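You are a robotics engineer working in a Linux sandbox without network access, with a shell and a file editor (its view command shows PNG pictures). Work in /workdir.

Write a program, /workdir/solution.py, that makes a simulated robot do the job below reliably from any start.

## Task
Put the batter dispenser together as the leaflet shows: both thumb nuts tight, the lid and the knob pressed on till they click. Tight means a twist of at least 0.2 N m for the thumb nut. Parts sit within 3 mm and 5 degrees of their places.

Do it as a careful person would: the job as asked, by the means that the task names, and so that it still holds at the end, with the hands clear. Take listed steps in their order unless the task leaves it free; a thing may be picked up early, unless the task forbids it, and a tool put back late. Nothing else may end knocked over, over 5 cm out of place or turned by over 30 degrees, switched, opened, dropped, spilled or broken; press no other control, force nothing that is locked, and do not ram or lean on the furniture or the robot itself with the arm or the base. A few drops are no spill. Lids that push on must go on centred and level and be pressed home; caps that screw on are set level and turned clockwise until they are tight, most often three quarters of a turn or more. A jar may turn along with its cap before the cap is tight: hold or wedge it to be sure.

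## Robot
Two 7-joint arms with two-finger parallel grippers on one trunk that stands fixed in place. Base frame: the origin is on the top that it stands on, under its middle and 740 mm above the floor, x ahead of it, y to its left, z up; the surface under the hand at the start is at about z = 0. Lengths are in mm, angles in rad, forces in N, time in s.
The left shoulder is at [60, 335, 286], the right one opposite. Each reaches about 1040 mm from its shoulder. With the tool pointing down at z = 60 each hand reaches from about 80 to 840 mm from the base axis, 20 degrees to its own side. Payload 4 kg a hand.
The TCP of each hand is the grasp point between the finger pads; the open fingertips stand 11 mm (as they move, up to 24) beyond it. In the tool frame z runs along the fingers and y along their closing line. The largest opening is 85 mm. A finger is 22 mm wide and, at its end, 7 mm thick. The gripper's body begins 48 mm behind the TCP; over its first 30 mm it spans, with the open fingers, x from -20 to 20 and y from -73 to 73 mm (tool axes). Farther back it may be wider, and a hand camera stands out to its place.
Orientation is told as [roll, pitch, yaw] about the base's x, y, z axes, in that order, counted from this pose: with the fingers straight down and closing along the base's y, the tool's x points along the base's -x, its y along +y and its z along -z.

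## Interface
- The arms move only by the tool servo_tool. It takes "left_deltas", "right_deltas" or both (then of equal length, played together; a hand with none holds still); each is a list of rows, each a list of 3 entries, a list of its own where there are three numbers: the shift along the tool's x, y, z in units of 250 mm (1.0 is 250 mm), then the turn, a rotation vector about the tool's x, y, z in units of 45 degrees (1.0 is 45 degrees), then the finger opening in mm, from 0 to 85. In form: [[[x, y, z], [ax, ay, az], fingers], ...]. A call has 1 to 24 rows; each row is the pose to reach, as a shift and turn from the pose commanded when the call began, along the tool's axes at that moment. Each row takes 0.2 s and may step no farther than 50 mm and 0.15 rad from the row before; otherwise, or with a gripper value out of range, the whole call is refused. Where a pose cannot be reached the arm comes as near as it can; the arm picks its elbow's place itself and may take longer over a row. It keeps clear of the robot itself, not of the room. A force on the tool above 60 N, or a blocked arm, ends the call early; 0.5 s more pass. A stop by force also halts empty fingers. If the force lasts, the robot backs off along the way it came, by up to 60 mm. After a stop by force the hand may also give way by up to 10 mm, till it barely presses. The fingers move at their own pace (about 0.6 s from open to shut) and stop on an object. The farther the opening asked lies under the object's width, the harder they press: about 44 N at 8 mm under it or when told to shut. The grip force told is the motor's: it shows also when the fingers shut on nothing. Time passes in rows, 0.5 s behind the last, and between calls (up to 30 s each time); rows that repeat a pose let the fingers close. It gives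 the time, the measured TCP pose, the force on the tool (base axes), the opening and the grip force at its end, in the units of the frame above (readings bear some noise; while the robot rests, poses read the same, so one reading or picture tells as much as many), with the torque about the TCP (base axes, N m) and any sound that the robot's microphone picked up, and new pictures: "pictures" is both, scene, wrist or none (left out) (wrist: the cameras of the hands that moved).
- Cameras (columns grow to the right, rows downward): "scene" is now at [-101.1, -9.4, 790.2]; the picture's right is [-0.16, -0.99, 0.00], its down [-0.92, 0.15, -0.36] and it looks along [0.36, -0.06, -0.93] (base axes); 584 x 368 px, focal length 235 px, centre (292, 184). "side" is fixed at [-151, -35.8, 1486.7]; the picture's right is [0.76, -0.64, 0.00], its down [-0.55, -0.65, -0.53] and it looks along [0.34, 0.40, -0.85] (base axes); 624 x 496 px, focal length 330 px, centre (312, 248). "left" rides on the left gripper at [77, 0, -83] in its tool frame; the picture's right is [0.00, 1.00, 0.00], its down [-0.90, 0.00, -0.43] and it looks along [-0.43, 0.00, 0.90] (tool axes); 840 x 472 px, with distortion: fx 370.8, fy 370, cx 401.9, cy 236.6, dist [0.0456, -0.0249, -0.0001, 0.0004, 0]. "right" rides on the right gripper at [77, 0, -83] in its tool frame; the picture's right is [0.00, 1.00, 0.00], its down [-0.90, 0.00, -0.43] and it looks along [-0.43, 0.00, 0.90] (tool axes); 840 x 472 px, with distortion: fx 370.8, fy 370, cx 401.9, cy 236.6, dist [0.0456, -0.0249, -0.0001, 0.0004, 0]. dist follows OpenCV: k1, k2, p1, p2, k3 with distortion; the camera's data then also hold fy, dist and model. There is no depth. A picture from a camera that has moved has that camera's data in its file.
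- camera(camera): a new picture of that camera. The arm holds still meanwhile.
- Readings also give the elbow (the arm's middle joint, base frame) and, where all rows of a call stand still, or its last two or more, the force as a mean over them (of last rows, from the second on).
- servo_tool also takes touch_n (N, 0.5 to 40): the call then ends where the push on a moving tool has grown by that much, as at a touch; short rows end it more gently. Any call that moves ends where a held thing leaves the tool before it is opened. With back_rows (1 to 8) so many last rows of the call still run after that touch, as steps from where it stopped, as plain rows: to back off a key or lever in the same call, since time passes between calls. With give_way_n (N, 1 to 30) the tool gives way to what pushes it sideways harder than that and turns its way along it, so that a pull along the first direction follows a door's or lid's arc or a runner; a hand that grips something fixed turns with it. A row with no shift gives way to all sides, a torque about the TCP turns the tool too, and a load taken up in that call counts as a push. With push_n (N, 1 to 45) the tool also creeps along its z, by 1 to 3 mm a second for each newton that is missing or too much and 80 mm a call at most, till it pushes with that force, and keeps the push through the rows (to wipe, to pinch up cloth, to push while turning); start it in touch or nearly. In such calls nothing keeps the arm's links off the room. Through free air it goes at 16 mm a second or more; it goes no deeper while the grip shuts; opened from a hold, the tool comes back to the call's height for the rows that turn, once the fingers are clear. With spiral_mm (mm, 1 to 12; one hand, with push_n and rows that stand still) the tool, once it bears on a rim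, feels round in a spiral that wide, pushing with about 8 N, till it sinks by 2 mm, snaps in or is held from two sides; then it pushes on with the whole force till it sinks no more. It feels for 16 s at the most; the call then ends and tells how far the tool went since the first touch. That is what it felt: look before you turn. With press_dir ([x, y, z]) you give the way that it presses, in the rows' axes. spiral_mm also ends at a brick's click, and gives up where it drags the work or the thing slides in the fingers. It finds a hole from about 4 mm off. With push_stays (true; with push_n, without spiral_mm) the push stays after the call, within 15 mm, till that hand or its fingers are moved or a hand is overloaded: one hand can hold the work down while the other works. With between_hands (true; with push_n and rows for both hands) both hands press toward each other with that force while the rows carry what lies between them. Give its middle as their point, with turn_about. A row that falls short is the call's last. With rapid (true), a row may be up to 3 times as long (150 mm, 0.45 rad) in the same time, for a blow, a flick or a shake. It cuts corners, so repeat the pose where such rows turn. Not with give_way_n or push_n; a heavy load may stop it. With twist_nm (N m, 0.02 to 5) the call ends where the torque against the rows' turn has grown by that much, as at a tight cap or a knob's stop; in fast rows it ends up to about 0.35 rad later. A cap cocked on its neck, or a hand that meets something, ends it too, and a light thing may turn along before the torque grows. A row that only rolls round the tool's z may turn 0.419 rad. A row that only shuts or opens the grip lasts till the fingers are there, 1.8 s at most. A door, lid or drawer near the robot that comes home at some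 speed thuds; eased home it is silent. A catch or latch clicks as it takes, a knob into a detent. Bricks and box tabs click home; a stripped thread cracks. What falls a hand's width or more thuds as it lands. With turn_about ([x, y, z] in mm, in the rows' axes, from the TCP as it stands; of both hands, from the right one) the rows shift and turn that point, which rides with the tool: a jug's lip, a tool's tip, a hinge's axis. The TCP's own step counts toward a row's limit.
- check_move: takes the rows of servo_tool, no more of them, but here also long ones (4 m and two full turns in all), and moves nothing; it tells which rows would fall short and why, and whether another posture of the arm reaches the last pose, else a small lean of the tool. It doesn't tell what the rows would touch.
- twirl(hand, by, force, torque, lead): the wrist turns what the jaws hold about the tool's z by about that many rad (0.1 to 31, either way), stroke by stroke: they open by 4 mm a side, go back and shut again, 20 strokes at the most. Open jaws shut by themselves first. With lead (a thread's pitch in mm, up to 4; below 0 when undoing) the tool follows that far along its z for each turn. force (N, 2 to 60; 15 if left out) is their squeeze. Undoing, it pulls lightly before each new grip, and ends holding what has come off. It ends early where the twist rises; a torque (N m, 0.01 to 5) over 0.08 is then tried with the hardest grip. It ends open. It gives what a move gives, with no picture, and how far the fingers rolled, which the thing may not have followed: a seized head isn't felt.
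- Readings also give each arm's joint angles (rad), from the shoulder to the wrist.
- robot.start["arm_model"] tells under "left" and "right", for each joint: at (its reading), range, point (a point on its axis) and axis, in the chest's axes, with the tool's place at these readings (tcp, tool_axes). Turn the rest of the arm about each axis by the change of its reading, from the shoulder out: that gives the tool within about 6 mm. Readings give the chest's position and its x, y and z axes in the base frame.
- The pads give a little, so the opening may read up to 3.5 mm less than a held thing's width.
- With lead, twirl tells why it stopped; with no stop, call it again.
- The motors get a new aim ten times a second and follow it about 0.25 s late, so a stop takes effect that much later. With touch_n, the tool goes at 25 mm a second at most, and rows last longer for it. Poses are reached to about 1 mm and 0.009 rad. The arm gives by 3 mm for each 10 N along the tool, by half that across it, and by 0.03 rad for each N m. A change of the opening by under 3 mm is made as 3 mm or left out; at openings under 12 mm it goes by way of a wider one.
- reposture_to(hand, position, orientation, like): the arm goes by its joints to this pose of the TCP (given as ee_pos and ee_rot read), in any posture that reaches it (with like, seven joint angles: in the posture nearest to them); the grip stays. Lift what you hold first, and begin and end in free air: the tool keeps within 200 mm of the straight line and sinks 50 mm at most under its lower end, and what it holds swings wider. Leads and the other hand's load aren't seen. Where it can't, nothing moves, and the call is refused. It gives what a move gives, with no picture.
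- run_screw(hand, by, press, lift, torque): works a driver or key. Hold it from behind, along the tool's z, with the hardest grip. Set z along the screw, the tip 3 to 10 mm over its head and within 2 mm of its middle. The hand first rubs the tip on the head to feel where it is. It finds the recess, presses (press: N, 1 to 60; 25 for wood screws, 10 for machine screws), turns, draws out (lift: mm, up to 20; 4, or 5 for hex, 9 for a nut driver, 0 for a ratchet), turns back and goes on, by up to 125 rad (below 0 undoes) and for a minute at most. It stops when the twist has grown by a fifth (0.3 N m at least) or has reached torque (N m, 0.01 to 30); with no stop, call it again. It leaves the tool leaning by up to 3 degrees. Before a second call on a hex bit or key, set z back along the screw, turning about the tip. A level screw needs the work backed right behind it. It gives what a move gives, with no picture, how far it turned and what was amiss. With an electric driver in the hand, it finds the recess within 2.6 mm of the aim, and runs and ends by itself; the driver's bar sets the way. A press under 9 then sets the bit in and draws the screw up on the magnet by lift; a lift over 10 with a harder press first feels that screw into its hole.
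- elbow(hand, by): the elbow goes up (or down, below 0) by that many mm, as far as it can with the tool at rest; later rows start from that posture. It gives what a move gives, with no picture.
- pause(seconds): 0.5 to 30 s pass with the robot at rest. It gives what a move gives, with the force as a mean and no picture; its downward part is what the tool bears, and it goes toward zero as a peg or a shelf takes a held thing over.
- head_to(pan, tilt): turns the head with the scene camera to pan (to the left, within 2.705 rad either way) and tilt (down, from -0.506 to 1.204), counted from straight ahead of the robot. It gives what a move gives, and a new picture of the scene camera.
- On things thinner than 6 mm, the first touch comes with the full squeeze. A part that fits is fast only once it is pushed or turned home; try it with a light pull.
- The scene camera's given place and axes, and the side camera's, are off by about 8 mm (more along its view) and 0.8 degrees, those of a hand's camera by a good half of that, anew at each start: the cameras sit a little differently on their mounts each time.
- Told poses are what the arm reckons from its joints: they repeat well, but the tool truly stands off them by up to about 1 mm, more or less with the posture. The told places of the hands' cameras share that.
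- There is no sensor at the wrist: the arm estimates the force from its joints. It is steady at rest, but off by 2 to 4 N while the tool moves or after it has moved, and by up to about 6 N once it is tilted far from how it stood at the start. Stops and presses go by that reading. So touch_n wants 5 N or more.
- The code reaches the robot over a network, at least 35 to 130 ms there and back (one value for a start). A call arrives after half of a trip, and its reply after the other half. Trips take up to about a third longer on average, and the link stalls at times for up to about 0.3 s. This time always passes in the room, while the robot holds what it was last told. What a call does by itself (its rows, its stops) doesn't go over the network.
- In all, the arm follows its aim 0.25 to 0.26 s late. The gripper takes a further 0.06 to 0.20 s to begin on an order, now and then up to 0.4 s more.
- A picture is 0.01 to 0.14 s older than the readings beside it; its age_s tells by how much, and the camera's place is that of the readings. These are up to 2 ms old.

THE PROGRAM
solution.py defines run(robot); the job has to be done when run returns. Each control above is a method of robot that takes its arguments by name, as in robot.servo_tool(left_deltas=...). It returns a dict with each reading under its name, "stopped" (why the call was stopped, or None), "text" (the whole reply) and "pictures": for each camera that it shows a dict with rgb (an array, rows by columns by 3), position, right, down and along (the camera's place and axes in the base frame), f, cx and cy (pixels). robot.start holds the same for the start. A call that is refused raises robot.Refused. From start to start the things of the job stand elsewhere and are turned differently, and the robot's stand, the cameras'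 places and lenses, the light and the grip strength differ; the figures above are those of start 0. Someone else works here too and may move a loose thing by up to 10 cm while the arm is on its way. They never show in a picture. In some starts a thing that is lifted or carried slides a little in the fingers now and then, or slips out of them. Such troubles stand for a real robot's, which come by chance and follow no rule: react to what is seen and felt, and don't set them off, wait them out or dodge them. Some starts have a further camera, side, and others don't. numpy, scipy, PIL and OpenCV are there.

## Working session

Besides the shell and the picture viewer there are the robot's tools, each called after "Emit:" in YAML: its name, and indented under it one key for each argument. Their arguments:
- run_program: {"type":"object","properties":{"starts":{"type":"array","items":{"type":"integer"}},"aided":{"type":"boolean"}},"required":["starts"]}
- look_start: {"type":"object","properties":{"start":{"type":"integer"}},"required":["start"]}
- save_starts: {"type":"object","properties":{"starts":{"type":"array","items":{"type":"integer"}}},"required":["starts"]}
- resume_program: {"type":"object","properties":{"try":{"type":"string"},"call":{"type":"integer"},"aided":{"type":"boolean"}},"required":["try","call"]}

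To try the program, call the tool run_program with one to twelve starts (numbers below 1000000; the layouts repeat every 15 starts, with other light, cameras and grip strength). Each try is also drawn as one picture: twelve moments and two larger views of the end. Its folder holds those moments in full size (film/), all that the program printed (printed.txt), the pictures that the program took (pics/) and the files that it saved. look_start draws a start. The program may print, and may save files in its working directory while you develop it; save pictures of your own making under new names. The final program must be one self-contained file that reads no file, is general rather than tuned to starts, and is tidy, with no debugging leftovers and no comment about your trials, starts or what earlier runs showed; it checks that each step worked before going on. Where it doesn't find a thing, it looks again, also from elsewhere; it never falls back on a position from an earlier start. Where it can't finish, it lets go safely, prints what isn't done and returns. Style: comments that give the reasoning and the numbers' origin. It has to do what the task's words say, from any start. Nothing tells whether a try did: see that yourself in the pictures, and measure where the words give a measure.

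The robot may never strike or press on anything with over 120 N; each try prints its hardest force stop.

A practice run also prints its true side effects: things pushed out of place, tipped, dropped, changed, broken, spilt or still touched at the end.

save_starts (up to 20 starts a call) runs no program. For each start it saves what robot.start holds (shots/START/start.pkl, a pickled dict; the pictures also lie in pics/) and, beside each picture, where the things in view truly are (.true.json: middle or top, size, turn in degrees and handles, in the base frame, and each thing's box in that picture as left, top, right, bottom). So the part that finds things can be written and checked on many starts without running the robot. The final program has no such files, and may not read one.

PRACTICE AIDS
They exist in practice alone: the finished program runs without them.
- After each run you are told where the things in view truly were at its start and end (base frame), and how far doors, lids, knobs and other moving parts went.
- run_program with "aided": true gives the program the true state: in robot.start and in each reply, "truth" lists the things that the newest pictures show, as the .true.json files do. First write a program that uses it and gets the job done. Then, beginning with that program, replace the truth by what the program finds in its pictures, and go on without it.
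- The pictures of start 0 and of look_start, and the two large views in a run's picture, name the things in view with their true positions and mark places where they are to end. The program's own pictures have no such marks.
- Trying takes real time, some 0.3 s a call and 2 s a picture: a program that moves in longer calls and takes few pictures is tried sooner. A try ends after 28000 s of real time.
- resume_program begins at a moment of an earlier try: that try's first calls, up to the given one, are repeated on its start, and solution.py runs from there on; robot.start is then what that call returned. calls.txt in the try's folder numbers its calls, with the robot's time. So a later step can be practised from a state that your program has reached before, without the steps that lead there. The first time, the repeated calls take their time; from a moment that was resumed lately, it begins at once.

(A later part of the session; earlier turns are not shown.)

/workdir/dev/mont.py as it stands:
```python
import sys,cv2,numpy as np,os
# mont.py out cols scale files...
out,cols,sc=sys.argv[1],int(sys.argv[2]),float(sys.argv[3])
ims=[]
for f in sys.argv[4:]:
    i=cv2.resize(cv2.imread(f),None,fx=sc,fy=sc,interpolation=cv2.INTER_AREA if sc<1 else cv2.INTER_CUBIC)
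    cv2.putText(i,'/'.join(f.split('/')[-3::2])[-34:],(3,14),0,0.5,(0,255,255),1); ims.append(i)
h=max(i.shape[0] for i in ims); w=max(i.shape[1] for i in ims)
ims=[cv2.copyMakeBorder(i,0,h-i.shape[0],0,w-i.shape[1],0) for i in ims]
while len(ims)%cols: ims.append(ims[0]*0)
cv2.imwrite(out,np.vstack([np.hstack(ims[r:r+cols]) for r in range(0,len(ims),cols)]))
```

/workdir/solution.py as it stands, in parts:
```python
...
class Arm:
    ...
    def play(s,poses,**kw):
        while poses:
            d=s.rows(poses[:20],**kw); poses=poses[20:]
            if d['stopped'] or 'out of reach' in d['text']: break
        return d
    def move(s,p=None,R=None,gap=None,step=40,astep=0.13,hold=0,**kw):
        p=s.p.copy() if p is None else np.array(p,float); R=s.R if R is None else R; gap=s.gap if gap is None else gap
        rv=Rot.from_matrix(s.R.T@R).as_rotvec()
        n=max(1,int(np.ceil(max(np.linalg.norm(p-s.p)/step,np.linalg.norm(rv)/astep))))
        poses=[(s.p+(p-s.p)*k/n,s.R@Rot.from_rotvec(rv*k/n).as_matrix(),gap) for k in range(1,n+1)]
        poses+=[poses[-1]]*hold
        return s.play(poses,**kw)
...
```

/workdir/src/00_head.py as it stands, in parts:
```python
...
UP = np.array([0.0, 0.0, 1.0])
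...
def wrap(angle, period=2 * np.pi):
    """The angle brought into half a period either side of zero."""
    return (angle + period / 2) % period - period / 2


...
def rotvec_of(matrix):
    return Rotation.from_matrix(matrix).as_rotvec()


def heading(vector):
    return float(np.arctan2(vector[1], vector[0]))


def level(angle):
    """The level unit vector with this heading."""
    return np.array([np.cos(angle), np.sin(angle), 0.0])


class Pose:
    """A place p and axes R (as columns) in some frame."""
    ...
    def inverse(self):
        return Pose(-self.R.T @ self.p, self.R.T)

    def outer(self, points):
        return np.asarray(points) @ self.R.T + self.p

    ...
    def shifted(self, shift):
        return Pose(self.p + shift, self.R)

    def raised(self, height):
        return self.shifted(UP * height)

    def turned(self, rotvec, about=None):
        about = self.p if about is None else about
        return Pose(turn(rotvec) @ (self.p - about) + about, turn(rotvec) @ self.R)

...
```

View /workdir/pics/m.png

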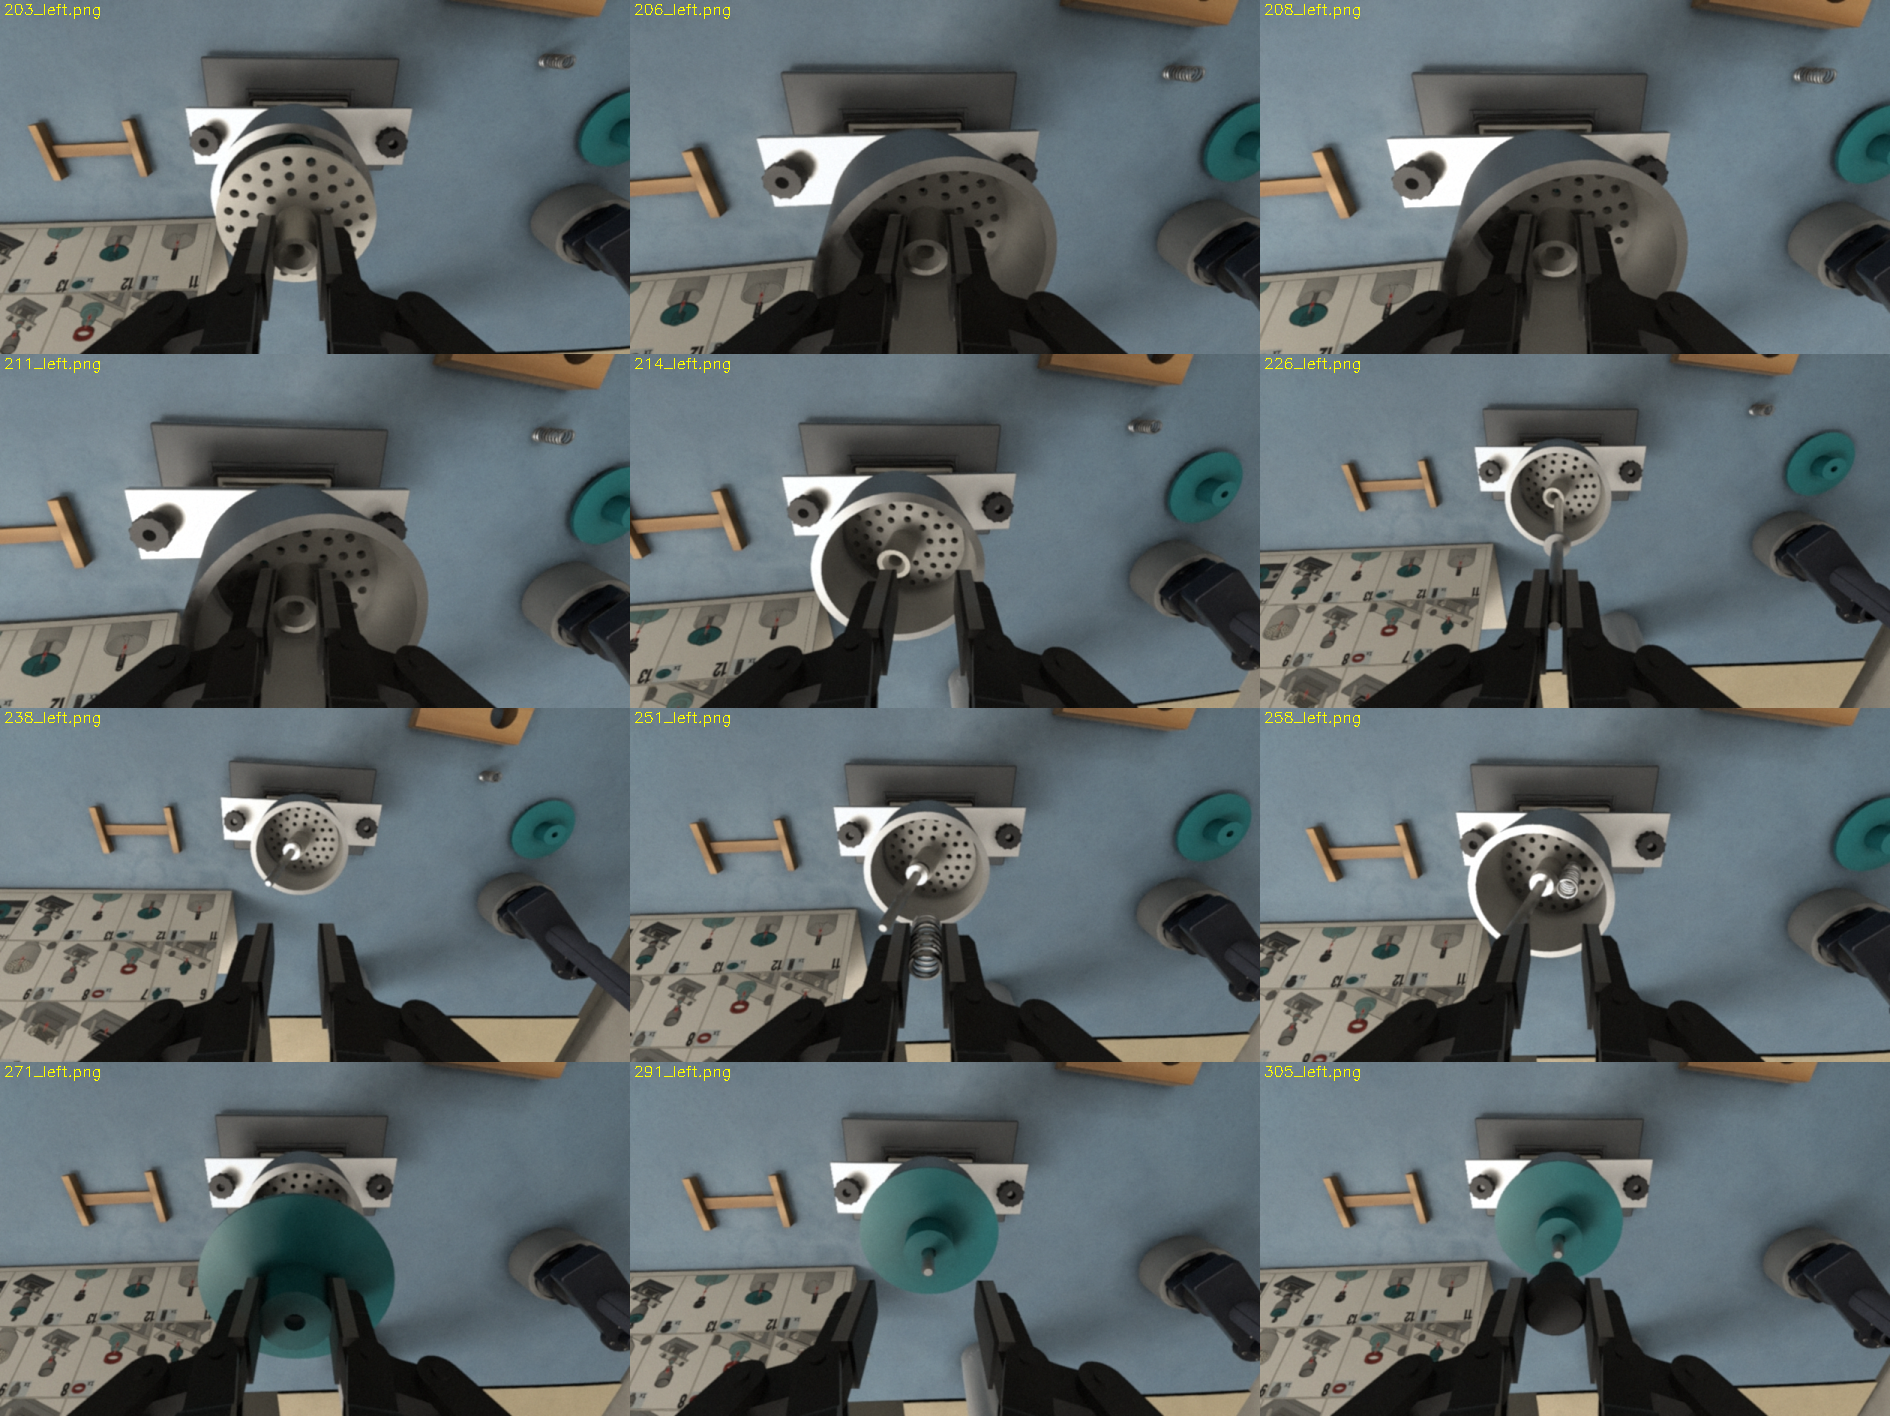

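```bash
cd /workdir; grep -E "^(spiral|down 190|over)" runs/009_start0/printed.txt | cut -c1-200 | head -8; python - <<'EOF'
import pickle
L=pickle.load(open('/workdir/runs/009_start0/log.pkl','rb'))
for e in L[:9]:
    print(e['tag'],[(t['name'],t['centre'],t['tilt']) for t in e['truth'] if t['name'] in('hopper','nozzle','strainer')])
print(L[2]['truth'][0])
EOF
cd runs/009_start0/pics; python - <<'EOF'
import cv2,numpy as np
ims=[cv2.resize(cv2.imread(f)[100:420,230:580],None,fx=2.6,fy=2.6,interpolation=cv2.INTER_CUBIC) for f in('203_left.png','214_left.png')]
cv2.imwrite('/workdir/pics/m.png',np.hstack(ims))
EOF
```

```text
over t 622.4 pos [369.0, 145.3, 254.5] rot [-0.005, 0.0, 2.301] F [0.6, -0.3, -0.4] M [0.0, 0.07, 0.15] gap 18.7 grip 44.2 q [0.572, 0.18, 0.04, 1.836, -0.003, 1.124, 0.309] stopped None
down 190.0 t 624.6 pos [369.1, 145.6, 239.3] rot [-0.004, 0.0, 2.301] F [0.4, 0.1, 2.2] M [-0.05, -0.05, 0.07] gap 18.7 grip 43.3 q [0.567, 0.197, 0.038, 1.869, -0.005, 1.073, 0.314] stopped stopped i
spiral t 632.3 pos [366.3, 139.0, 199.2] rot [0.087, 0.035, 2.298] F [-1.3, -0.2, 1.8] M [0.08, -0.23, 0.14] gap 18.7 grip 44.0 q [0.494, 0.253, 0.024, 1.95, -0.124, 0.941, 0.447] stopped stopped in r
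spiral t 649.6 pos [366.9, 138.8, 198.2] rot [0.085, 0.037, 2.302] F [0.7, 0.4, 11.2] M [0.17, 0.33, 0.13] gap 18.7 grip 44.0 q [0.483, 0.255, 0.01, 1.953, -0.119, 0.934, 0.438] stopped None
spiral t 666.7 pos [366.7, 137.8, 197.4] rot [0.087, 0.031, 2.326] F [-0.4, 2.7, 9.9] M [0.08, 0.08, 0.08] gap 18.0 grip 43.9 q [0.476, 0.26, 0.002, 1.948, -0.115, 0.937, 0.408] stopped None
over t 683.9 pos [370.8, 147.4, 343.0] rot [0.002, 0.002, 2.295] F [-0.6, 0.1, 0.5] M [0.04, -0.15, 0.2] gap 7.3 grip 43.1 q [0.545, 0.119, 0.023, 1.616, -0.005, 1.405, 0.325] stopped None
spiral t 703.9 pos [372.0, 146.5, 319.3] rot [0.002, 0.004, 2.314] F [-0.2, 3.0, 6.0] M [0.01, 0.06, 0.11] gap 6.8 grip 43.8 q [0.534, 0.133, 0.01, 1.677, -0.003, 1.33, 0.304] stopped None
spiral t 720.8 pos [374.1, 145.7, 318.5] rot [0.009, 0.003, 2.335] F [-0.6, 2.8, 9.7] M [-0.04, 0.11, 0.02] gap 6.8 grip 43.7 q [0.524, 0.14, 0.003, 1.67, -0.01, 1.33, 0.29] stopped None
x [('nozzle', [370.0, 147.0, 90.0], 0), ('hopper', [370.0, 147.0, 154.0], 0), ('strainer', [234.0, -229.0, 14.0], 0)]
held [('nozzle', [370.0, 147.0, 90.0], 0), ('hopper', [370.0, 147.0, 154.0], 0), ('strainer', [235.0, -229.0, 59.0], 0)]
over strainer [('nozzle', [370.0, 147.0, 90.0], 0), ('hopper', [370.0, 147.0, 154.0], 0), ('strainer', [369.0, 146.0, 233.0], 0)]
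spiral [('nozzle', [370.0, 147.0, 91.0], 2), ('hopper', [366.0, 139.0, 157.0], 10), ('strainer', [365.0, 137.0, 178.0], 7)]
spiral [('nozzle', [371.0, 146.0, 91.0], 2), ('hopper', [367.0, 139.0, 156.0], 9), ('strainer', [366.0, 137.0, 178.0], 6)]
spiral [('nozzle', [369.0, 146.0, 91.0], 1), ('hopper', [367.0, 138.0, 156.0], 9), ('strainer', [366.0, 136.0, 178.0], 6)]
after strainer [('nozzle', [370.0, 147.0, 90.0], 0), ('hopper', [371.0, 147.0, 154.0], 0), ('strainer', [371.0, 148.0, 176.0], 15)]
held [('nozzle', [370.0, 147.0, 90.0], 0), ('hopper', [371.0, 147.0, 154.0], 0), ('strainer', [371.0, 148.0, 176.0], 15)]
over valve rod [('nozzle', [370.0, 147.0, 90.0], 0), ('hopper', [371.0, 147.0, 154.0], 0), ('strainer', [371.0, 148.0, 176.0], 15)]
{'name': 'dispenser stand', 'centre': [369.0, 147.0, 48.0], 'size': [210.0, 130.0, 95.0], 'yaw': 42.0, 'tilt': 0, 'foot_top_z': [0.0, 95.0]}
```

View /workdir/pics/m.png

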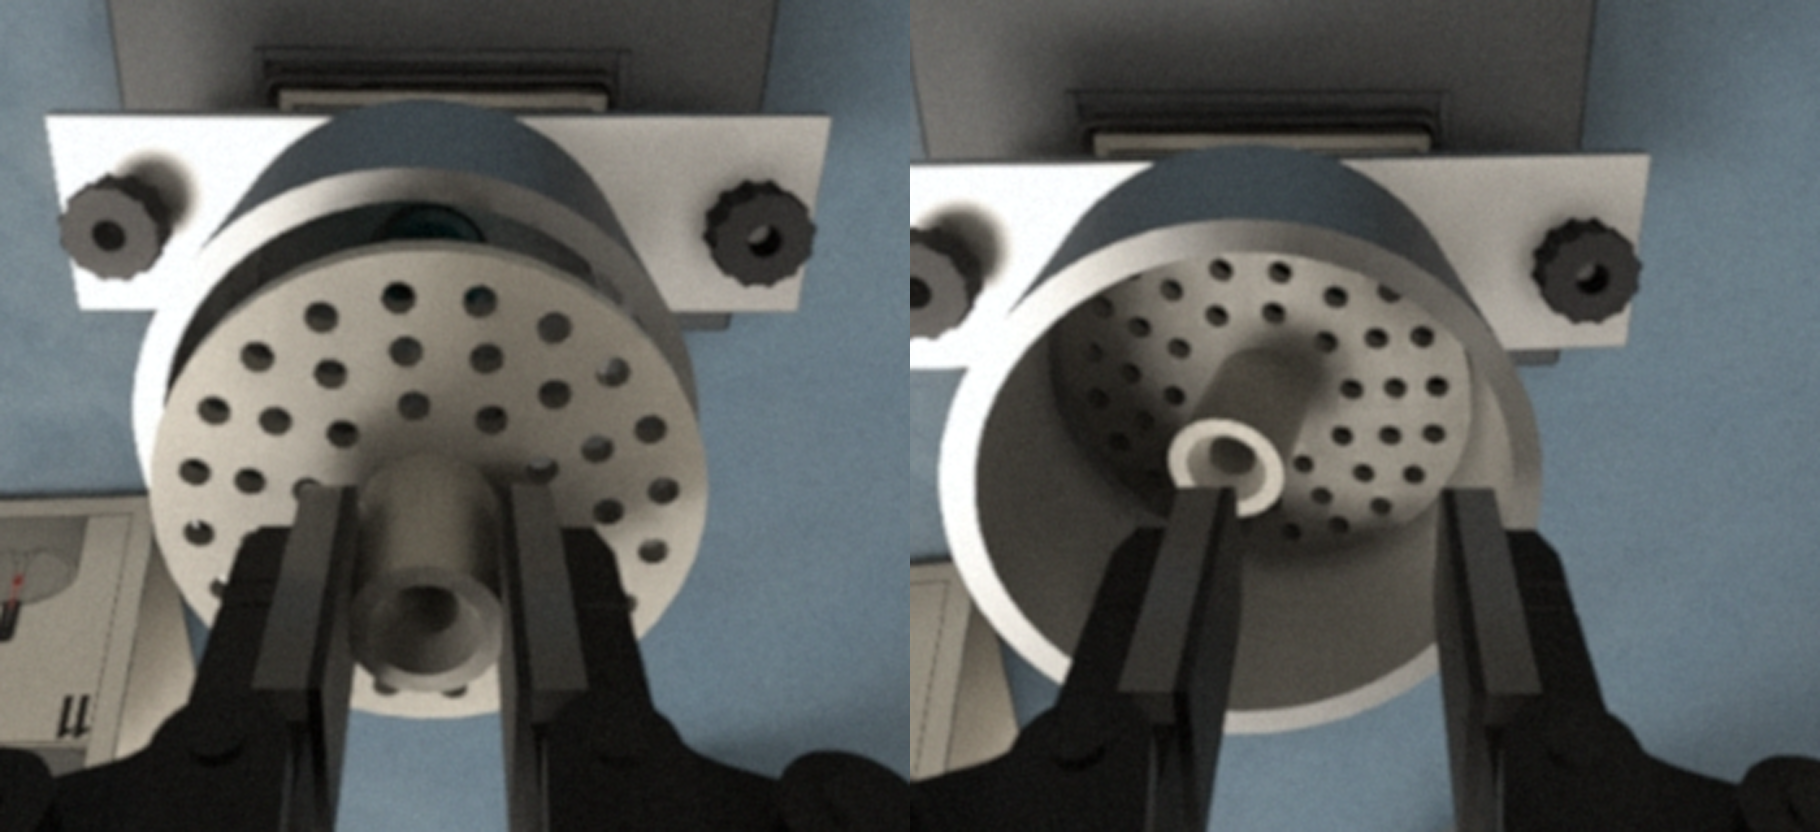

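```bash
cd /workdir; ls shots/*/pics/*side.png | wc -l; python dev/mont.py pics/m.png 4 0.78 $(ls shots/*/pics/*side.png | head -12); cat dev/base0.py | head -40; python - <<'EOF'
import pickle,numpy as np
np.set_printoptions(suppress=True,precision=3,linewidth=200)
s=pickle.load(open('/workdir/shots/0/start.pkl','rb'))
print(s.keys())
for k,v in s['arm_model']['left'].items(): print(k,v)
print({k:v for k,v in s['pictures']['left'].items() if k!='rgb'})
EOF
```

```text
15
import numpy as np, cv2, json, time
from scipy.spatial.transform import Rotation as Rot
np.set_printoptions(suppress=True,precision=2,linewidth=200)
R0=np.diag([-1.,1,-1])
def rpy2R(r): return Rot.from_euler('xyz',r).as_matrix()@R0
def R2rpy(R): return Rot.from_matrix(R@R0).as_euler('xyz')
def down(yaw,pitch=0,roll=0): return rpy2R([roll,pitch,yaw])
class Arm:
    def __init__(s,robot,side):
        s.r=robot; s.side=side; s.last=robot.start; s.sync(robot.start); s.gap=min(85,robot.start[side+'_finger_gap'])
    def sync(s,d):
        s.p=np.array(d[s.side+'_ee_pos'],float); s.R=rpy2R(d[s.side+'_ee_rot'])
    def rows(s,poses,**kw):
        rows=[]
        for p,R,g in poses:
            rows.append([list(map(float,s.R.T@(p-s.p)/250)),list(map(float,Rot.from_matrix(s.R.T@R).as_rotvec()/(np.pi/4))),float(g)])
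        d=s.r.servo_tool(**{s.side+'_deltas':rows},**kw)
        s.last=d
        s.gap=poses[-1][2]
        if d['stopped']: s.sync(d)
        else: s.p,s.R=poses[-1][0].copy(),poses[-1][1].copy()
        return d
    def move(s,p=None,R=None,gap=None,step=45,astep=0.14,hold=0,**kw):
        p=s.p.copy() if p is None else np.array(p,float); R=s.R if R is None else R; gap=s.gap if gap is None else gap
        rv=Rot.from_matrix(s.R.T@R).as_rotvec()
        n=max(1,int(np.ceil(max(np.linalg.norm(p-s.p)/step,np.linalg.norm(rv)/astep))))
        poses=[(s.p+(p-s.p)*k/n,s.R@Rot.from_rotvec(rv*k/n).as_matrix(),gap) for k in range(1,n+1)]
        poses+=[poses[-1]]*hold
        while poses:
            d=s.rows(poses[:20],**kw); poses=poses[20:]
            if d['stopped']: break
        return d
    def show(s,tag=''):
        d=s.last; k=s.side
        print(tag,'t',d['t'],'pos',d[k+'_ee_pos'],'rot',d[k+'_ee_rot'],'cmd',s.p,'F',d[k+'_contact_force'],'M',d[k+'_moment'],'gap',d[k+'_finger_gap'],'grip',d[k+'_grip_force'],'q',d[k+'_joint angles'],'stopped',d['stopped'])
class Kin:
    def __init__(s,start,side):
        m=start['arm_model'][side]
        s.P=np.array(m['point'])+start['chest position']; s.A=np.array(m['axis']); s.A/=np.linalg.norm(s.A,axis=1)[:,None]
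        s.q0=np.array(m['at']); s.t=np.array(m['tcp'])+start['chest position']; s.R=np.array(m['tool_axes']).T; s.lim=np.array(m['range'])
dict_keys(['stopped', 'text', 't', 'left_ee_pos', 'left_ee_rot', 'left_contact_force', 'left_moment', 'left_finger_gap', 'left_grip_force', 'left_joint angles', 'left_elbow', 'right_ee_pos', 'right_ee_rot', 'right_contact_force', 'right_moment', 'right_finger_gap', 'right_grip_force', 'right_joint angles', 'right_elbow', 'chest position', 'chest axes', 'head pan, tilt', 'pictures', 'arm_model'])
at [0.0199, 0.43511, 0.64595, 1.41302, -0.2618, 1.37898, -2.51101]
range [[-3.05433, 3.05433], [-2.19911, 2.19911], [-3.05433, 3.05433], [0.03491, 2.53073], [-3.05433, 3.05433], [-2.04204, 2.04204], [-3.05433, 3.05433]]
point [[60.0, 330.0, -128.3], [60.1, 335.4, 0.0], [148.9, 340.0, 190.8], [240.9, 333.1, 380.0], [409.6, 448.5, 338.8], [493.7, 509.7, 318.7], [494.0, 509.6, 151.2]]
axis [[0.0, 0.0, -1.0], [0.0199, 0.9998, 0.0], [0.4214, -0.0084, 0.9068], [-0.5299, 0.8093, 0.2537], [0.7931, 0.5788, -0.1898], [-0.5896, 0.8077, -0.0004], [0.0009, 0.0001, -1.0]]
slides [False, False, False, False, False, False, False]
tcp [494.1, 509.6, 9.2]
tool_axes [[-1.0, 0.0001, -0.0009], [0.0001, 1.0, 0.0001], [0.0009, 0.0001, -1.0]]
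{'position': array([416.4, 511.3, 377.9]), 'right': array([-0.002,  1.   , -0.   ]), 'down': array([0.903, 0.002, 0.43 ]), 'along': array([ 0.43 ,  0.   , -0.903]), 'f': 370.8, 'cx': 401.9, 'cy': 236.6, 'fy': 370.0, 'dist': array([ 0.046, -0.025, -0.   ,  0.   ,  0.   ]), 'model': 'radial', 'age_s': 0.016}
```

View /workdir/pics/m.png

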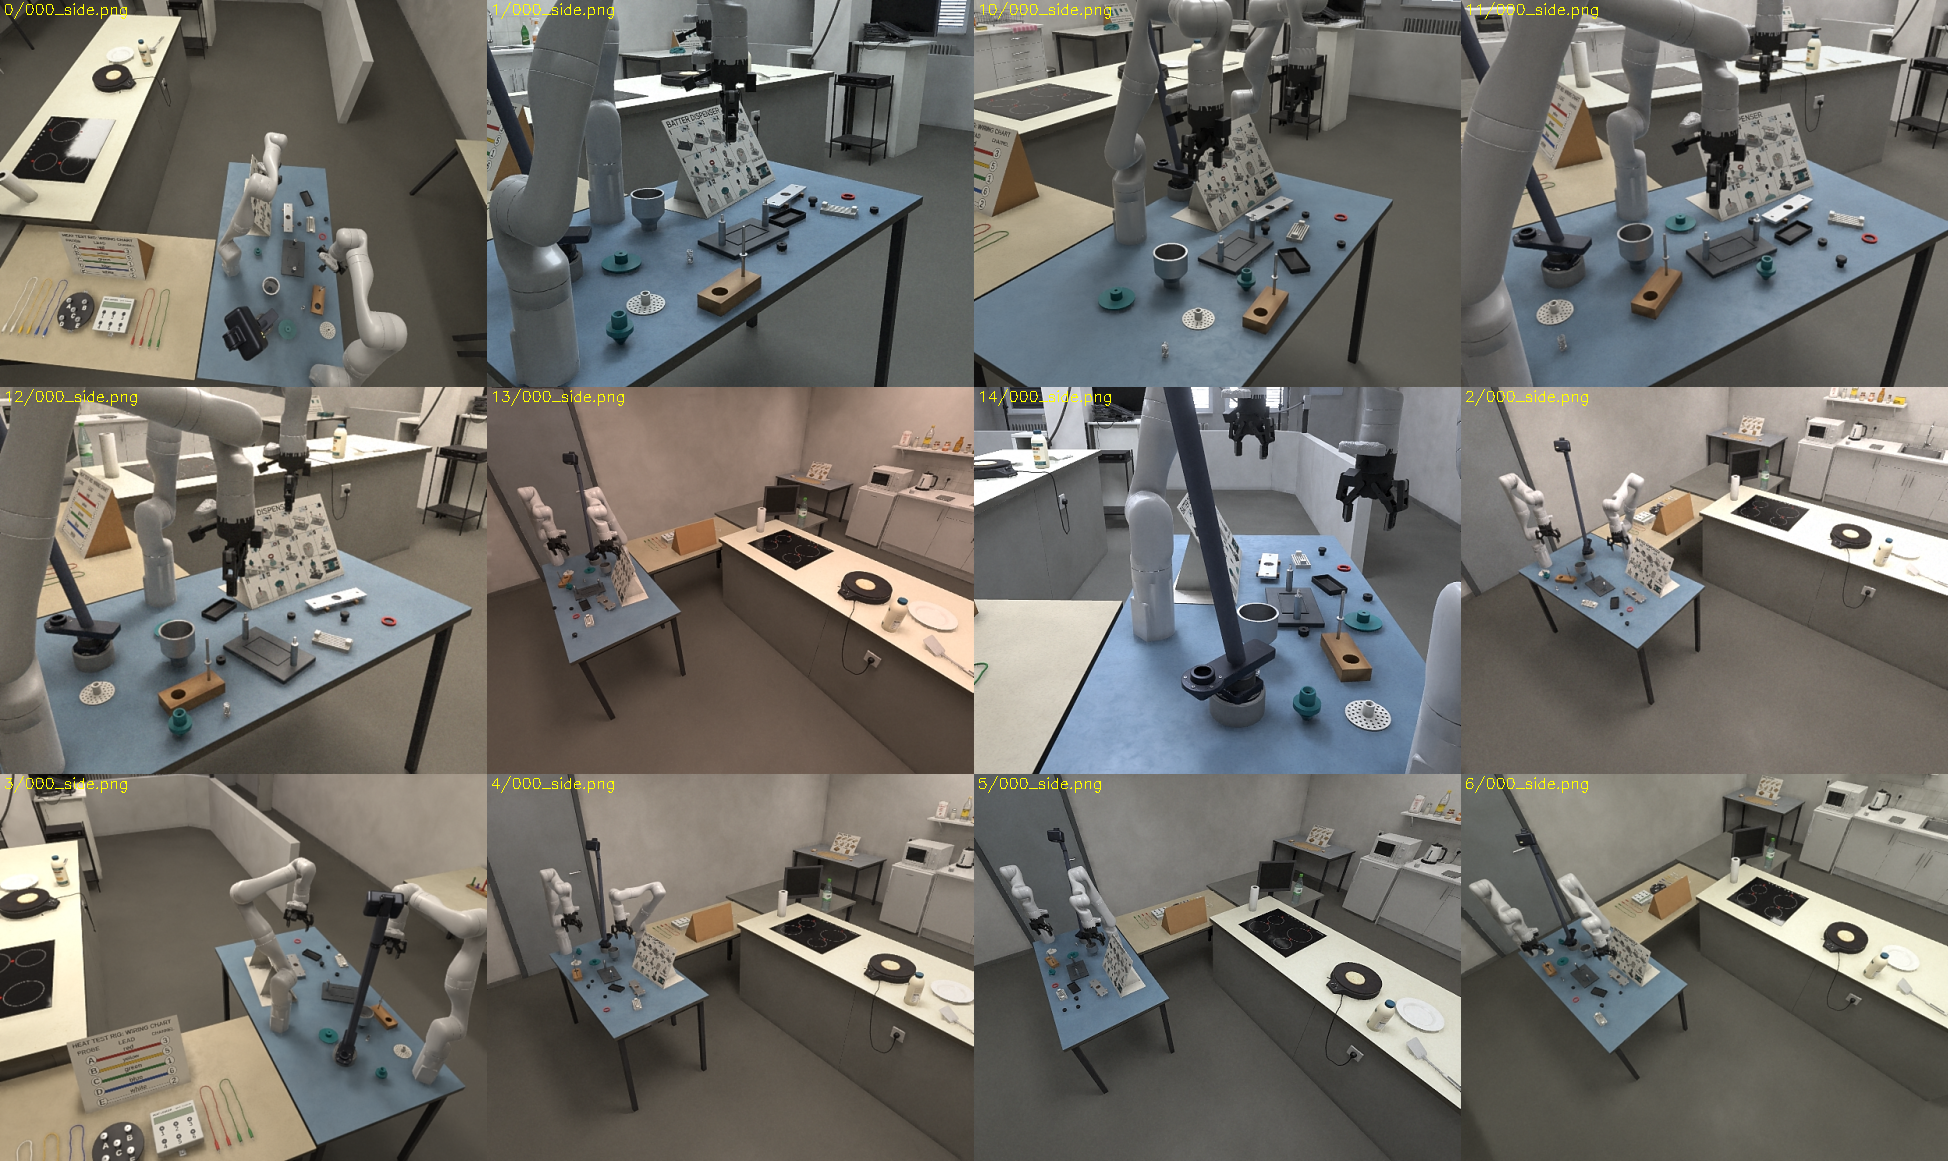

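```bash
cd /workdir; cat > /tmp/k.py <<'EOF'
import pickle,numpy as np
exec(open('/workdir/src/00_head.py').read())
np.set_printoptions(suppress=True,precision=3,linewidth=200)
for n in (0,3,10):
  s=pickle.load(open(f'/workdir/shots/{n}/start.pkl','rb'))
  for side in('left','right'):
    m=s['arm_model'][side]; P=np.array(m['point'])+s['chest position']; A=np.array(m['axis']); A/=np.linalg.norm(A,axis=1)[:,None]
    T=Pose(); 
    for i in range(7):
        print(side,i,T.outer(P[i]),T.R@A[i]) if n==0 else None
        T=T*Pose().turned(-A[i]*m['at'][i],P[i])
    t=T*Pose(np.array(m['tcp'])+s['chest position'],np.array(m['tool_axes']).T)
    print(t.p,t.R.round(3).tolist(),s['chest axes'])
EOF
python /tmp/k.py
```

```text
left 0 [ 60.  330.  157.4] [ 0.  0. -1.]
left 1 [ 59.993 335.401 285.7  ] [0. 1. 0.]
left 2 [ 59.995 341.767 496.106] [-0. -0.  1.]
left 3 [ 59.969 335.439 706.506] [ 0.  1. -0.]
left 4 [ 59.949 328.992 914.911] [-0.  0.  1.]
left 5 [  59.929  328.854 1020.846] [-0.  1. -0.]
left 6 [  59.867  328.677 1188.347] [-0.  0.  1.]
[  59.831  328.694 1330.347] [[-1.0, 0.0, -0.0], [-0.0, -1.0, 0.0], [-0.0, 0.0, 1.0]] [[1.0, 0.0004, 0.0], [-0.0004, 1.0, 0.0], [0.0, 0.0, 1.0]]
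right 0 [  60.  -330.   157.4] [0. 0. 1.]
right 1 [  59.957 -335.381  285.7  ] [0. 1. 0.]
right 2 [  60.001 -341.689  496.107] [-0.  0. -1.]
right 3 [  60.022 -335.404  706.463] [0. 1. 0.]
right 4 [  60.018 -329.     914.855] [-0.  0. -1.]
right 5 [  59.99  -328.841 1020.789] [-0.  1.  0.]
right 6 [  59.952 -328.738 1188.289] [-0.  0. -1.]
[  59.947 -328.809 1330.29 ] [[-1.0, 0.0, 0.0], [-0.0, -1.0, -0.0], [0.0, -0.0, 1.0]] [[1.0, 0.0004, 0.0], [-0.0004, 1.0, 0.0], [0.0, 0.0, 1.0]]
[  60.103  328.826 1330.466] [[-1.0, -0.0, 0.0], [0.0, -1.0, -0.0], [0.0, -0.0, 1.0]] [[1.0, 0.0004, 0.0], [-0.0004, 1.0, 0.0], [0.0, 0.0, 1.0]]
[  60.086 -328.429 1330.485] [[-1.0, -0.0, -0.0], [0.0, -1.0, 0.0], [-0.0, 0.0, 1.0]] [[1.0, 0.0004, 0.0], [-0.0004, 1.0, 0.0], [0.0, 0.0, 1.0]]
[  59.983  328.473 1330.234] [[-1.0, -0.0, 0.0], [0.0, -1.0, -0.0], [0.0, -0.0, 1.0]] [[1.0, 0.0, 0.0], [0.0, 1.0, 0.0], [0.0, 0.0, 1.0]]
[  59.861 -328.96  1330.303] [[-1.0, -0.0, -0.0], [0.0, -1.0, -0.0], [-0.0, -0.0, 1.0]] [[1.0, 0.0, 0.0], [0.0, 1.0, 0.0], [0.0, 0.0, 1.0]]
```

```bash
cd /workdir; cat > src/20_arm.py <<'EOF'


# ---------------------------------------------------------------- one arm

class Trouble(Exception):
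    """A step went otherwise than planned; the job looks afresh and tries it again."""


class Slipped(Trouble):
    """The part is no longer between the fingers."""


FINGERS_DOWN = np.diag([-1.0, 1.0, -1.0])

# Link lengths and the shoulder's place, from robot.start["arm_model"] at zero angles.
UPPER_ARM, FOREARM, HAND = 420.8, 314.3, 309.5
SHOULDER = np.array([60.0, 330.0, 285.8])
# Its joint ranges, less about 0.15 rad so that straight moves have room left.
JOINT_LOW = np.array([-2.9, -2.05, -2.9, 0.3, -2.9, -1.9, -2.85])
JOINT_HIGH = np.array([2.9, 2.05, 2.9, 2.4, 2.9, 1.9, 2.85])


def about_z(angle):
    c, s = np.cos(angle), np.sin(angle)
    return np.array([[c, -s, 0], [s, c, 0], [0, 0, 1]])


def about_y(angle):
    c, s = np.cos(angle), np.sin(angle)
    return np.array([[c, 0, s], [0, 1, 0], [-s, 0, c]])


def tool_axes(yaw, lean=0.0):
    """Fingers down with the camera facing along yaw; lean swings them to the camera's side."""
    return about_z(yaw) @ about_y(lean) @ FINGERS_DOWN


def finger_reach(gap):
    """How far the fingertips stand beyond the TCP: 11 mm open, 24 mm shut, on a 57 mm link."""
    return min(24.0, np.sqrt(57.05 ** 2 - (gap / 2 - 5) ** 2) - 32)


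class Arm:
    """One arm: its last readings, its kinematics and its moves."""

    def __init__(self, robot, side):
        self.robot, self.side = robot, side
        self.mirror = 1 if side == "left" else -1
        self.shoulder = SHOULDER * (1, self.mirror, 1)
        self.mount = np.zeros(6)  # how far the camera sits off its told place: shift and turn
        self.holds = False
        self.read(robot.start)
        self.asked = min(85.0, self.gap)

    def read(self, reply):
        told = lambda name: np.array(reply[f"{self.side}_{name}"], float)
        axes = Rotation.from_euler("xyz", told("ee_rot")).as_matrix() @ FINGERS_DOWN
        self.tool = Pose(told("ee_pos"), axes)
        self.joints, self.force = told("joint angles"), told("contact_force")
        self.gap, self.squeeze = float(told("finger_gap")), float(told("grip_force"))
        self.text, self.stopped = reply["text"], reply["stopped"]
        if self.holds and "left the tool" in self.text:
            raise Slipped("it left the fingers")
        return reply

    def posture(self, tool):
        """Joint angles for this tool pose with the elbow straight up, or None if out of reach."""
        wrist = tool.p - HAND * tool.R[:, 2] - self.shoulder
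        cosine = (wrist @ wrist - UPPER_ARM ** 2 - FOREARM ** 2) / (2 * UPPER_ARM * FOREARM)
        if abs(cosine) > 1:
            return None
        elbow, swing = np.arccos(cosine), heading(wrist)
        lift = (np.arctan2(np.hypot(*wrist[:2]), wrist[2])
                - np.arctan2(FOREARM * np.sin(elbow), UPPER_ARM + FOREARM * cosine))
        rest = (about_z(swing) @ about_y(lift + elbow)).T @ tool.R @ about_z(np.pi)
        roll = wrap(heading(rest[:, 2]), np.pi)
        rest = about_z(-roll) @ rest
        bend, twist = np.arctan2(rest[0, 2], rest[2, 2]), np.arctan2(rest[1, 0], rest[1, 1])
        m = self.mirror
        joints = np.array([-m * swing, lift, 0, elbow, m * roll, bend, m * twist])
        return joints if ((joints > JOINT_LOW) & (joints < JOINT_HIGH)).all() else None

    def links(self, joints):
        """The elbow, the wrist and the tool's pose at these joint angles."""
        q, m = joints, self.mirror
        axes = about_z(-m * q[0]) @ about_y(q[1])
        elbow = self.shoulder + UPPER_ARM * axes[:, 2]
        axes = axes @ about_z(m * q[2]) @ about_y(q[3])
        wrist = elbow + FOREARM * axes[:, 2]
        axes = axes @ about_z(m * q[4]) @ about_y(q[5]) @ about_z(m * q[6] + np.pi)
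        return elbow, wrist, Pose(wrist + HAND * axes[:, 2], axes)

    def swing_to(self, tool):
        """Go by the joints, which keeps the elbow up and the wrist off its stops."""
        angles = Rotation.from_matrix(tool.R @ FINGERS_DOWN).as_euler("xyz")
        try:
            self.read(self.robot.reposture_to(
                hand=self.side, position=tool.p.tolist(), orientation=angles.tolist(),
                like=self.posture(tool).tolist()))
        except self.robot.Refused as refusal:
            raise Trouble(f"the {self.side} arm finds no way: {refusal}")
        if np.linalg.norm(self.tool.p - tool.p) > 10:
            raise Trouble(f"the {self.side} arm was stopped on its way")

    def play(self, poses, **options):
        """Run through the poses. Rows count from the measured pose, so errors don't add up."""
        back = self.tool.inverse()
        steps = [back * pose for pose in poses]
        rows = [[(step.p / 250).tolist(), (rotvec_of(step.R) / (np.pi / 4)).tolist(), self.asked]
                for step in steps]
        return self.read(self.robot.servo_tool(**{f"{self.side}_deltas": rows}, **options))

    def line_to(self, tool, step=25.0, **options):
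        """Go straight, step mm a row. Returns whether nothing stopped the move."""
        while True:
            shift, spin = tool.p - self.tool.p, rotvec_of(tool.R @ self.tool.R.T)
            count = int(max(np.linalg.norm(shift) / step, np.linalg.norm(spin) / 0.1)) + 1
            shares = np.arange(1, min(count, 24) + 1) / count
            self.play([self.tool.turned(spin * k).shifted(shift * k) for k in shares], **options)
            if "out of reach" in self.text:
                raise Trouble(f"the {self.side} arm fell short")
            if self.stopped or count <= 24:
                return not self.stopped

    def jaws(self, gap):
        self.asked = float(np.clip(gap, 0, 85))
        self.play([self.tool])

    def picture(self):
        """A picture together with readings of the same moment, after a short rest."""
        return self.play([self.tool], pictures="wrist")["pictures"][self.side]
EOF
cat > dev/rec.py <<'EOF'


# ---- development recorder
import pickle, time, traceback
class Recorder:
    def __init__(s, robot):
        s._r=robot; s.start=robot.start; s.Refused=robot.Refused; s.log=[]; s.n=0; s.last=dict(robot.start); s.truth={}; s.tag=''
        s._truth(robot.start)
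    def _truth(s,d):
        for t in d.get('truth') or []:
            s.truth[t['name']]=t
    def __getattr__(s,name):
        f=getattr(s._r,name)
        def call(**kw):
            s.n+=1
            d=f(**kw); s._truth(d)
            s.last.update({k:v for k,v in d.items() if k not in('pictures','truth')})
            for l in d['text'].split('\n'):
                if not l.startswith(('t:','left_','right_','chest','head pan','left joints','right joints','truth')) and l.strip(): print('   [%d] NOTE'%s.n,l.split('; the commanded')[0][:220])
            for cam,p in (d.get('pictures') or {}).items():
                q=dict(p); q['png']=cv2.imencode('.png',q.pop('rgb'))[1]
                s.log.append(dict(n=s.n,cam=cam,pic=q,truth=d.get('truth'),tag=s.tag,read={k:v for k,v in s.last.items() if k not in('pictures','text','arm_model','truth')}))
            return d
        return call
    def save(s): pickle.dump(s.log,open('log.pkl','wb'))
EOF
cat > dev/survey.py <<'EOF'
def run(robot):
    r=Recorder(robot); np.set_printoptions(suppress=True,precision=2,linewidth=200)
    arms=[Arm(r,'left'),Arm(r,'right')]
    def polar(a,az,rad,z,lean,rel=np.pi):
        az=np.radians(az)*a.mirror
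        return Pose(a.shoulder*(1,1,0)+level(az)*rad+UP*z,tool_axes(az+rel,np.radians(lean)))
    for a in arms:
        a.line_to(a.tool.raised(max(0,360-a.tool.p[2])))
    for a in arms[::-1]:
        try: a.swing_to(polar(a,75,380,380,0))
        except Trouble as e: print(e)
    for a in arms:
        for az,rad,z,lean in [(25,450,360,0),(25,700,400,42),(-10,700,400,42),(-10,450,360,0),(-40,700,400,42),(-45,450,360,0),(-70,400,360,15)]:
            try:
                t=polar(a,az,rad,z,lean); q=a.posture(t)
                a.swing_to(t); print(a.side,az,rad,'t',r.last['t'],a.joints-q, a.links(a.joints)[2].p-a.tool.p); p0=a.tool.p; a.picture(); print('   creep',a.tool.p-p0)
            except Trouble as e: print(e)
        try: a.swing_to(polar(a,75,380,380,0))
        except Trouble as e: print(e)
    r.head_to(pan=0.0,tilt=1.2)
    r.save()
EOF
cat src/00_head.py src/20_arm.py dev/rec.py dev/survey.py > solution.py
```

```text
(no output)
```

Emit:
run_program:
  starts: [0,10]
  aided: true

```text
start 0: the program ran to its end; ended at 85 s after 35 calls; force stops 0; side effects: none; picture: runs/010_start0/film.png
truly, at the start (base frame, mm): dispenser stand middle [369.0, 147.0, 48.0], turned 42.0 degrees; drip tray middle [727.0, 371.0, 9.0], turned -114.0 degrees; drip grid middle [605.0, 223.0, 14.0], turned 43.0 degrees; bridge plate middle [529.0, 349.0, 18.0], turned 45.0 degrees; nozzle middle [230.0, 303.0, 30.0], turned 110.0 degrees; seal ring middle [603.0, 124.0, 4.0], turned -65.0 degrees; hopper middle [143.0, 106.0, 50.0], turned -136.0 degrees; strainer middle [234.0, -229.0, 14.0], turned 128.0 degrees; valve rod middle [340.0, -74.0, 72.0], turned 35.0 degrees; thumb nut middle [555.0, 273.0, 9.0], turned 77.0 degrees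; thumb nut middle [534.0, 59.0, 9.0], turned 36.0 degrees; hopper lid middle [80.0, -95.0, 17.0], turned 161.0 degrees; lift knob middle [704.0, 186.0, 14.0], turned 11.0 degrees; leaflet middle [442.0, 547.0, 133.0], turned 44.0 degrees; drying block middle [303.0, -100.0, 15.0], turned 35.0 degrees; wooden rest middle [529.0, 349.0, 7.0], turned 45.0 degrees
truly, at the end (base frame, mm): dispenser stand middle [369.0, 147.0, 48.0], turned 42.0 degrees; drip tray middle [727.0, 371.0, 9.0], turned -114.0 degrees; drip grid middle [605.0, 223.0, 14.0], turned 43.0 degrees; bridge plate middle [529.0, 349.0, 18.0], turned 45.0 degrees; nozzle middle [230.0, 303.0, 30.0], turned 110.0 degrees; seal ring middle [603.0, 124.0, 4.0], turned -65.0 degrees; hopper middle [143.0, 106.0, 50.0], turned -136.0 degrees; strainer middle [234.0, -229.0, 14.0], turned 128.0 degrees; valve rod middle [340.0, -74.0, 72.0], turned 35.0 degrees; spring middle [212.0, -76.0, 16.0], turned -22.0 degrees; thumb nut middle [555.0, 273.0, 9.0], turned 77.0 degrees; thumb nut middle [534.0, 59.0, 9.0], turned 36.0 degrees; hopper lid middle [80.0, -95.0, 17.0], turned 161.0 degrees; lift knob middle [704.0, 186.0, 14.0], turned 11.0 degrees; leaflet middle [442.0, 547.0, 133.0], turned 44.0 degrees
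left 25 450 t 21.1 [-0.    0.   -0.   -0.    0.    0.    0.01] [-0.74  0.84 -0.89]
   creep [ 0.1  0.6 -0.1]
left 25 700 t 25.1 [ 0.    0.    0.01 -0.   -0.01  0.    0.01] [-0.49  1.09 -0.54]
   creep [-0.3  0.   0.4]
left -10 700 t 28.2 [-0.    0.   -0.01 -0.    0.01  0.   -0.01] [0.1  0.51 0.13]
   creep [0.1 0.3 0.2]
left -10 450 t 32.2 [-0.01 -0.   -0.02  0.    0.01 -0.   -0.  ] [0.12 0.89 0.15]
   creep [ 0.3 -0.1 -0.4]
left -40 700 t 36.1 [-0.    0.   -0.01 -0.    0.02  0.   -0.01] [0.63 0.2  0.14]
   creep [-0.1  0.3  0.4]
left -45 450 t 40.1 [-0.01 -0.   -0.02  0.    0.01 -0.   -0.01] [ 1.28  1.18 -0.55]
   creep [ 0.3 -0.2 -0.2]
left -70 400 t 43.0 [-0.07  0.   -0.08 -0.    0.01  0.   -0.01] [ 1.53 -0.16  0.02]
   creep [ 0.4  0.  -0.2]
right 25 450 t 53.8 [-0.02  0.   -0.02 -0.    0.01 -0.   -0.01] [-0.08 -0.85  0.42]
   creep [-0.2 -0.1  0.1]
right 25 700 t 57.7 [-0.01  0.   -0.01 -0.01  0.    0.01 -0.  ] [-0.59 -0.8  -0.13]
   creep [-0.1  0.2  0.1]
right -10 700 t 60.9 [-0.01  0.   -0.01 -0.01  0.02  0.01 -0.01] [ 0.52 -2.22 -0.53]
   creep [-0.3  0.  -0.2]
right -10 450 t 64.8 [-0.02 -0.   -0.02  0.    0.01 -0.   -0.  ] [ 0.24 -0.95  0.29]
   creep [ 0.2  0.  -0.1]
right -40 700 t 68.8 [-0.01  0.   -0.01 -0.01  0.01  0.01 -0.01] [ 0.64 -0.95  0.07]
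   creep [ 0.  -0.3  0. ]
right -45 450 t 72.7 [-0.02 -0.   -0.03  0.    0.01 -0.   -0.01] [ 0.78 -0.83 -0.15]
   creep [ 0.3  0.2 -0.3]
right -70 400 t 75.4 [-0.08  0.   -0.08 -0.    0.01 -0.   -0.01] [1.35 0.12 0.  ]
   creep [0.3 0.3 0.2]

start 10: the program ran to its end; ended at 86 s after 35 calls; force stops 0; side effects: none; picture: runs/010_start10/film.png
truly, at the start (base frame, mm): dispenser stand middle [375.0, -231.0, 48.0], turned 88.0 degrees; drip tray middle [536.0, -187.0, 9.0], turned 138.0 degrees; drip grid middle [476.0, -31.0, 14.0], turned -80.0 degrees; bridge plate middle [332.0, 56.0, 18.0], turned 81.0 degrees; nozzle middle [491.0, -374.0, 30.0], turned 72.0 degrees; seal ring middle [547.0, 150.0, 4.0], turned -142.0 degrees; hopper middle [315.0, -461.0, 50.0], turned 108.0 degrees; strainer middle [457.0, -540.0, 14.0], turned 80.0 degrees; valve rod middle [577.0, -388.0, 72.0], turned 95.0 degrees; spring middle [468.0, -680.0, 16.0], turned -86.0 degrees; thumb nut middle [616.0, -29.0, 9.0], turned -106.0 degrees; thumb nut middle [446.0, 92.0, 9.0], turned -157.0 degrees; hopper lid middle [246.0, -594.0, 17.0], turned 15.0 degrees; lift knob middle [389.0, -81.0, 14.0], turned 85.0 degrees; drying block middle [581.0, -433.0, 15.0], turned 95.0 degrees; wooden rest middle [332.0, 56.0, 7.0], turned 81.0 degrees
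truly, at the end (base frame, mm): dispenser stand middle [375.0, -231.0, 48.0], turned 88.0 degrees; drip tray middle [536.0, -187.0, 9.0], turned 138.0 degrees; drip grid middle [476.0, -31.0, 14.0], turned -80.0 degrees; bridge plate middle [332.0, 56.0, 18.0], turned 81.0 degrees; nozzle middle [491.0, -374.0, 30.0], turned 72.0 degrees; seal ring middle [547.0, 150.0, 4.0], turned -142.0 degrees; hopper middle [315.0, -461.0, 50.0], turned 108.0 degrees; strainer middle [457.0, -540.0, 14.0], turned 80.0 degrees; valve rod middle [577.0, -388.0, 72.0], turned 95.0 degrees; spring middle [468.0, -680.0, 16.0], turned -86.0 degrees; thumb nut middle [616.0, -29.0, 9.0], turned -106.0 degrees; thumb nut middle [446.0, 92.0, 9.0], turned -157.0 degrees; hopper lid middle [246.0, -594.0, 17.0], turned 15.0 degrees; lift knob middle [389.0, -81.0, 14.0], turned 85.0 degrees
left 25 450 t 20.4 [ 0.    0.    0.01 -0.    0.    0.   -0.  ] [-0.63  1.46 -0.  ]
   creep [-0.3  0.3 -0.1]
left 25 700 t 24.5 [ 0.    0.    0.01 -0.01 -0.02  0.01  0.02] [-1.4   2.15 -0.63]
   creep [-0.3  0.2  0.2]
left -10 700 t 28.0 [-0.01  0.   -0.02 -0.    0.02  0.   -0.02] [0.38 1.19 0.59]
   creep [ 0.1  0.5 -0.1]
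left -10 450 t 31.9 [-0.02 -0.   -0.03  0.    0.01 -0.   -0.01] [ 0.7   1.26 -0.32]
   creep [-0.1  0.1  0. ]
left -40 700 t 36.0 [-0.03  0.   -0.04 -0.    0.02  0.   -0.01] [ 1.73  1.45 -0.58]
   creep [-0.2  0.  -0.1]
left -45 450 t 40.0 [-0.04  0.   -0.04 -0.    0.01  0.   -0.01] [1.87 0.74 0.19]
   creep [ 0.2  0.3 -0.2]
left -70 400 t 42.8 [-0.07  0.   -0.07 -0.    0.   -0.    0.  ] [ 1.18  0.02 -0.11]
   creep [0.3 0.1 0.1]
right 25 450 t 53.7 [-0.01 -0.   -0.01  0.    0.01 -0.   -0.  ] [-0.94 -0.85 -0.39]
   creep [-0.1  0.   1. ]
right 25 700 t 57.9 [-0.01  0.    0.   -0.01 -0.01  0.01  0.01] [-0.66 -1.51 -0.55]
   creep [0.  0.1 0.3]
right -10 700 t 61.2 [-0.02  0.   -0.02 -0.    0.02  0.   -0.02] [ 0.45 -1.7  -0.21]
   creep [-0.1  0.  -0.1]
right -10 450 t 65.2 [-0.02 -0.   -0.04  0.    0.01 -0.   -0.01] [ 0.19 -0.83 -0.  ]
   creep [ 0.3  0.1 -0.3]
right -40 700 t 69.4 [-0.01 -0.   -0.02  0.    0.02 -0.   -0.01] [ 0.56 -0.15  0.61]
   creep [ 0.  -0.3  0.1]
right -45 450 t 73.4 [-0.02  0.   -0.03  0.    0.01 -0.   -0.01] [ 0.87 -0.51 -0.79]
   creep [ 0.3  0.2 -0.2]
right -70 400 t 76.2 [-0.09  0.   -0.09 -0.    0.   -0.   -0.  ] [2.   0.53 0.24]
   creep [ 0.7 -0.1 -0.1]
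```

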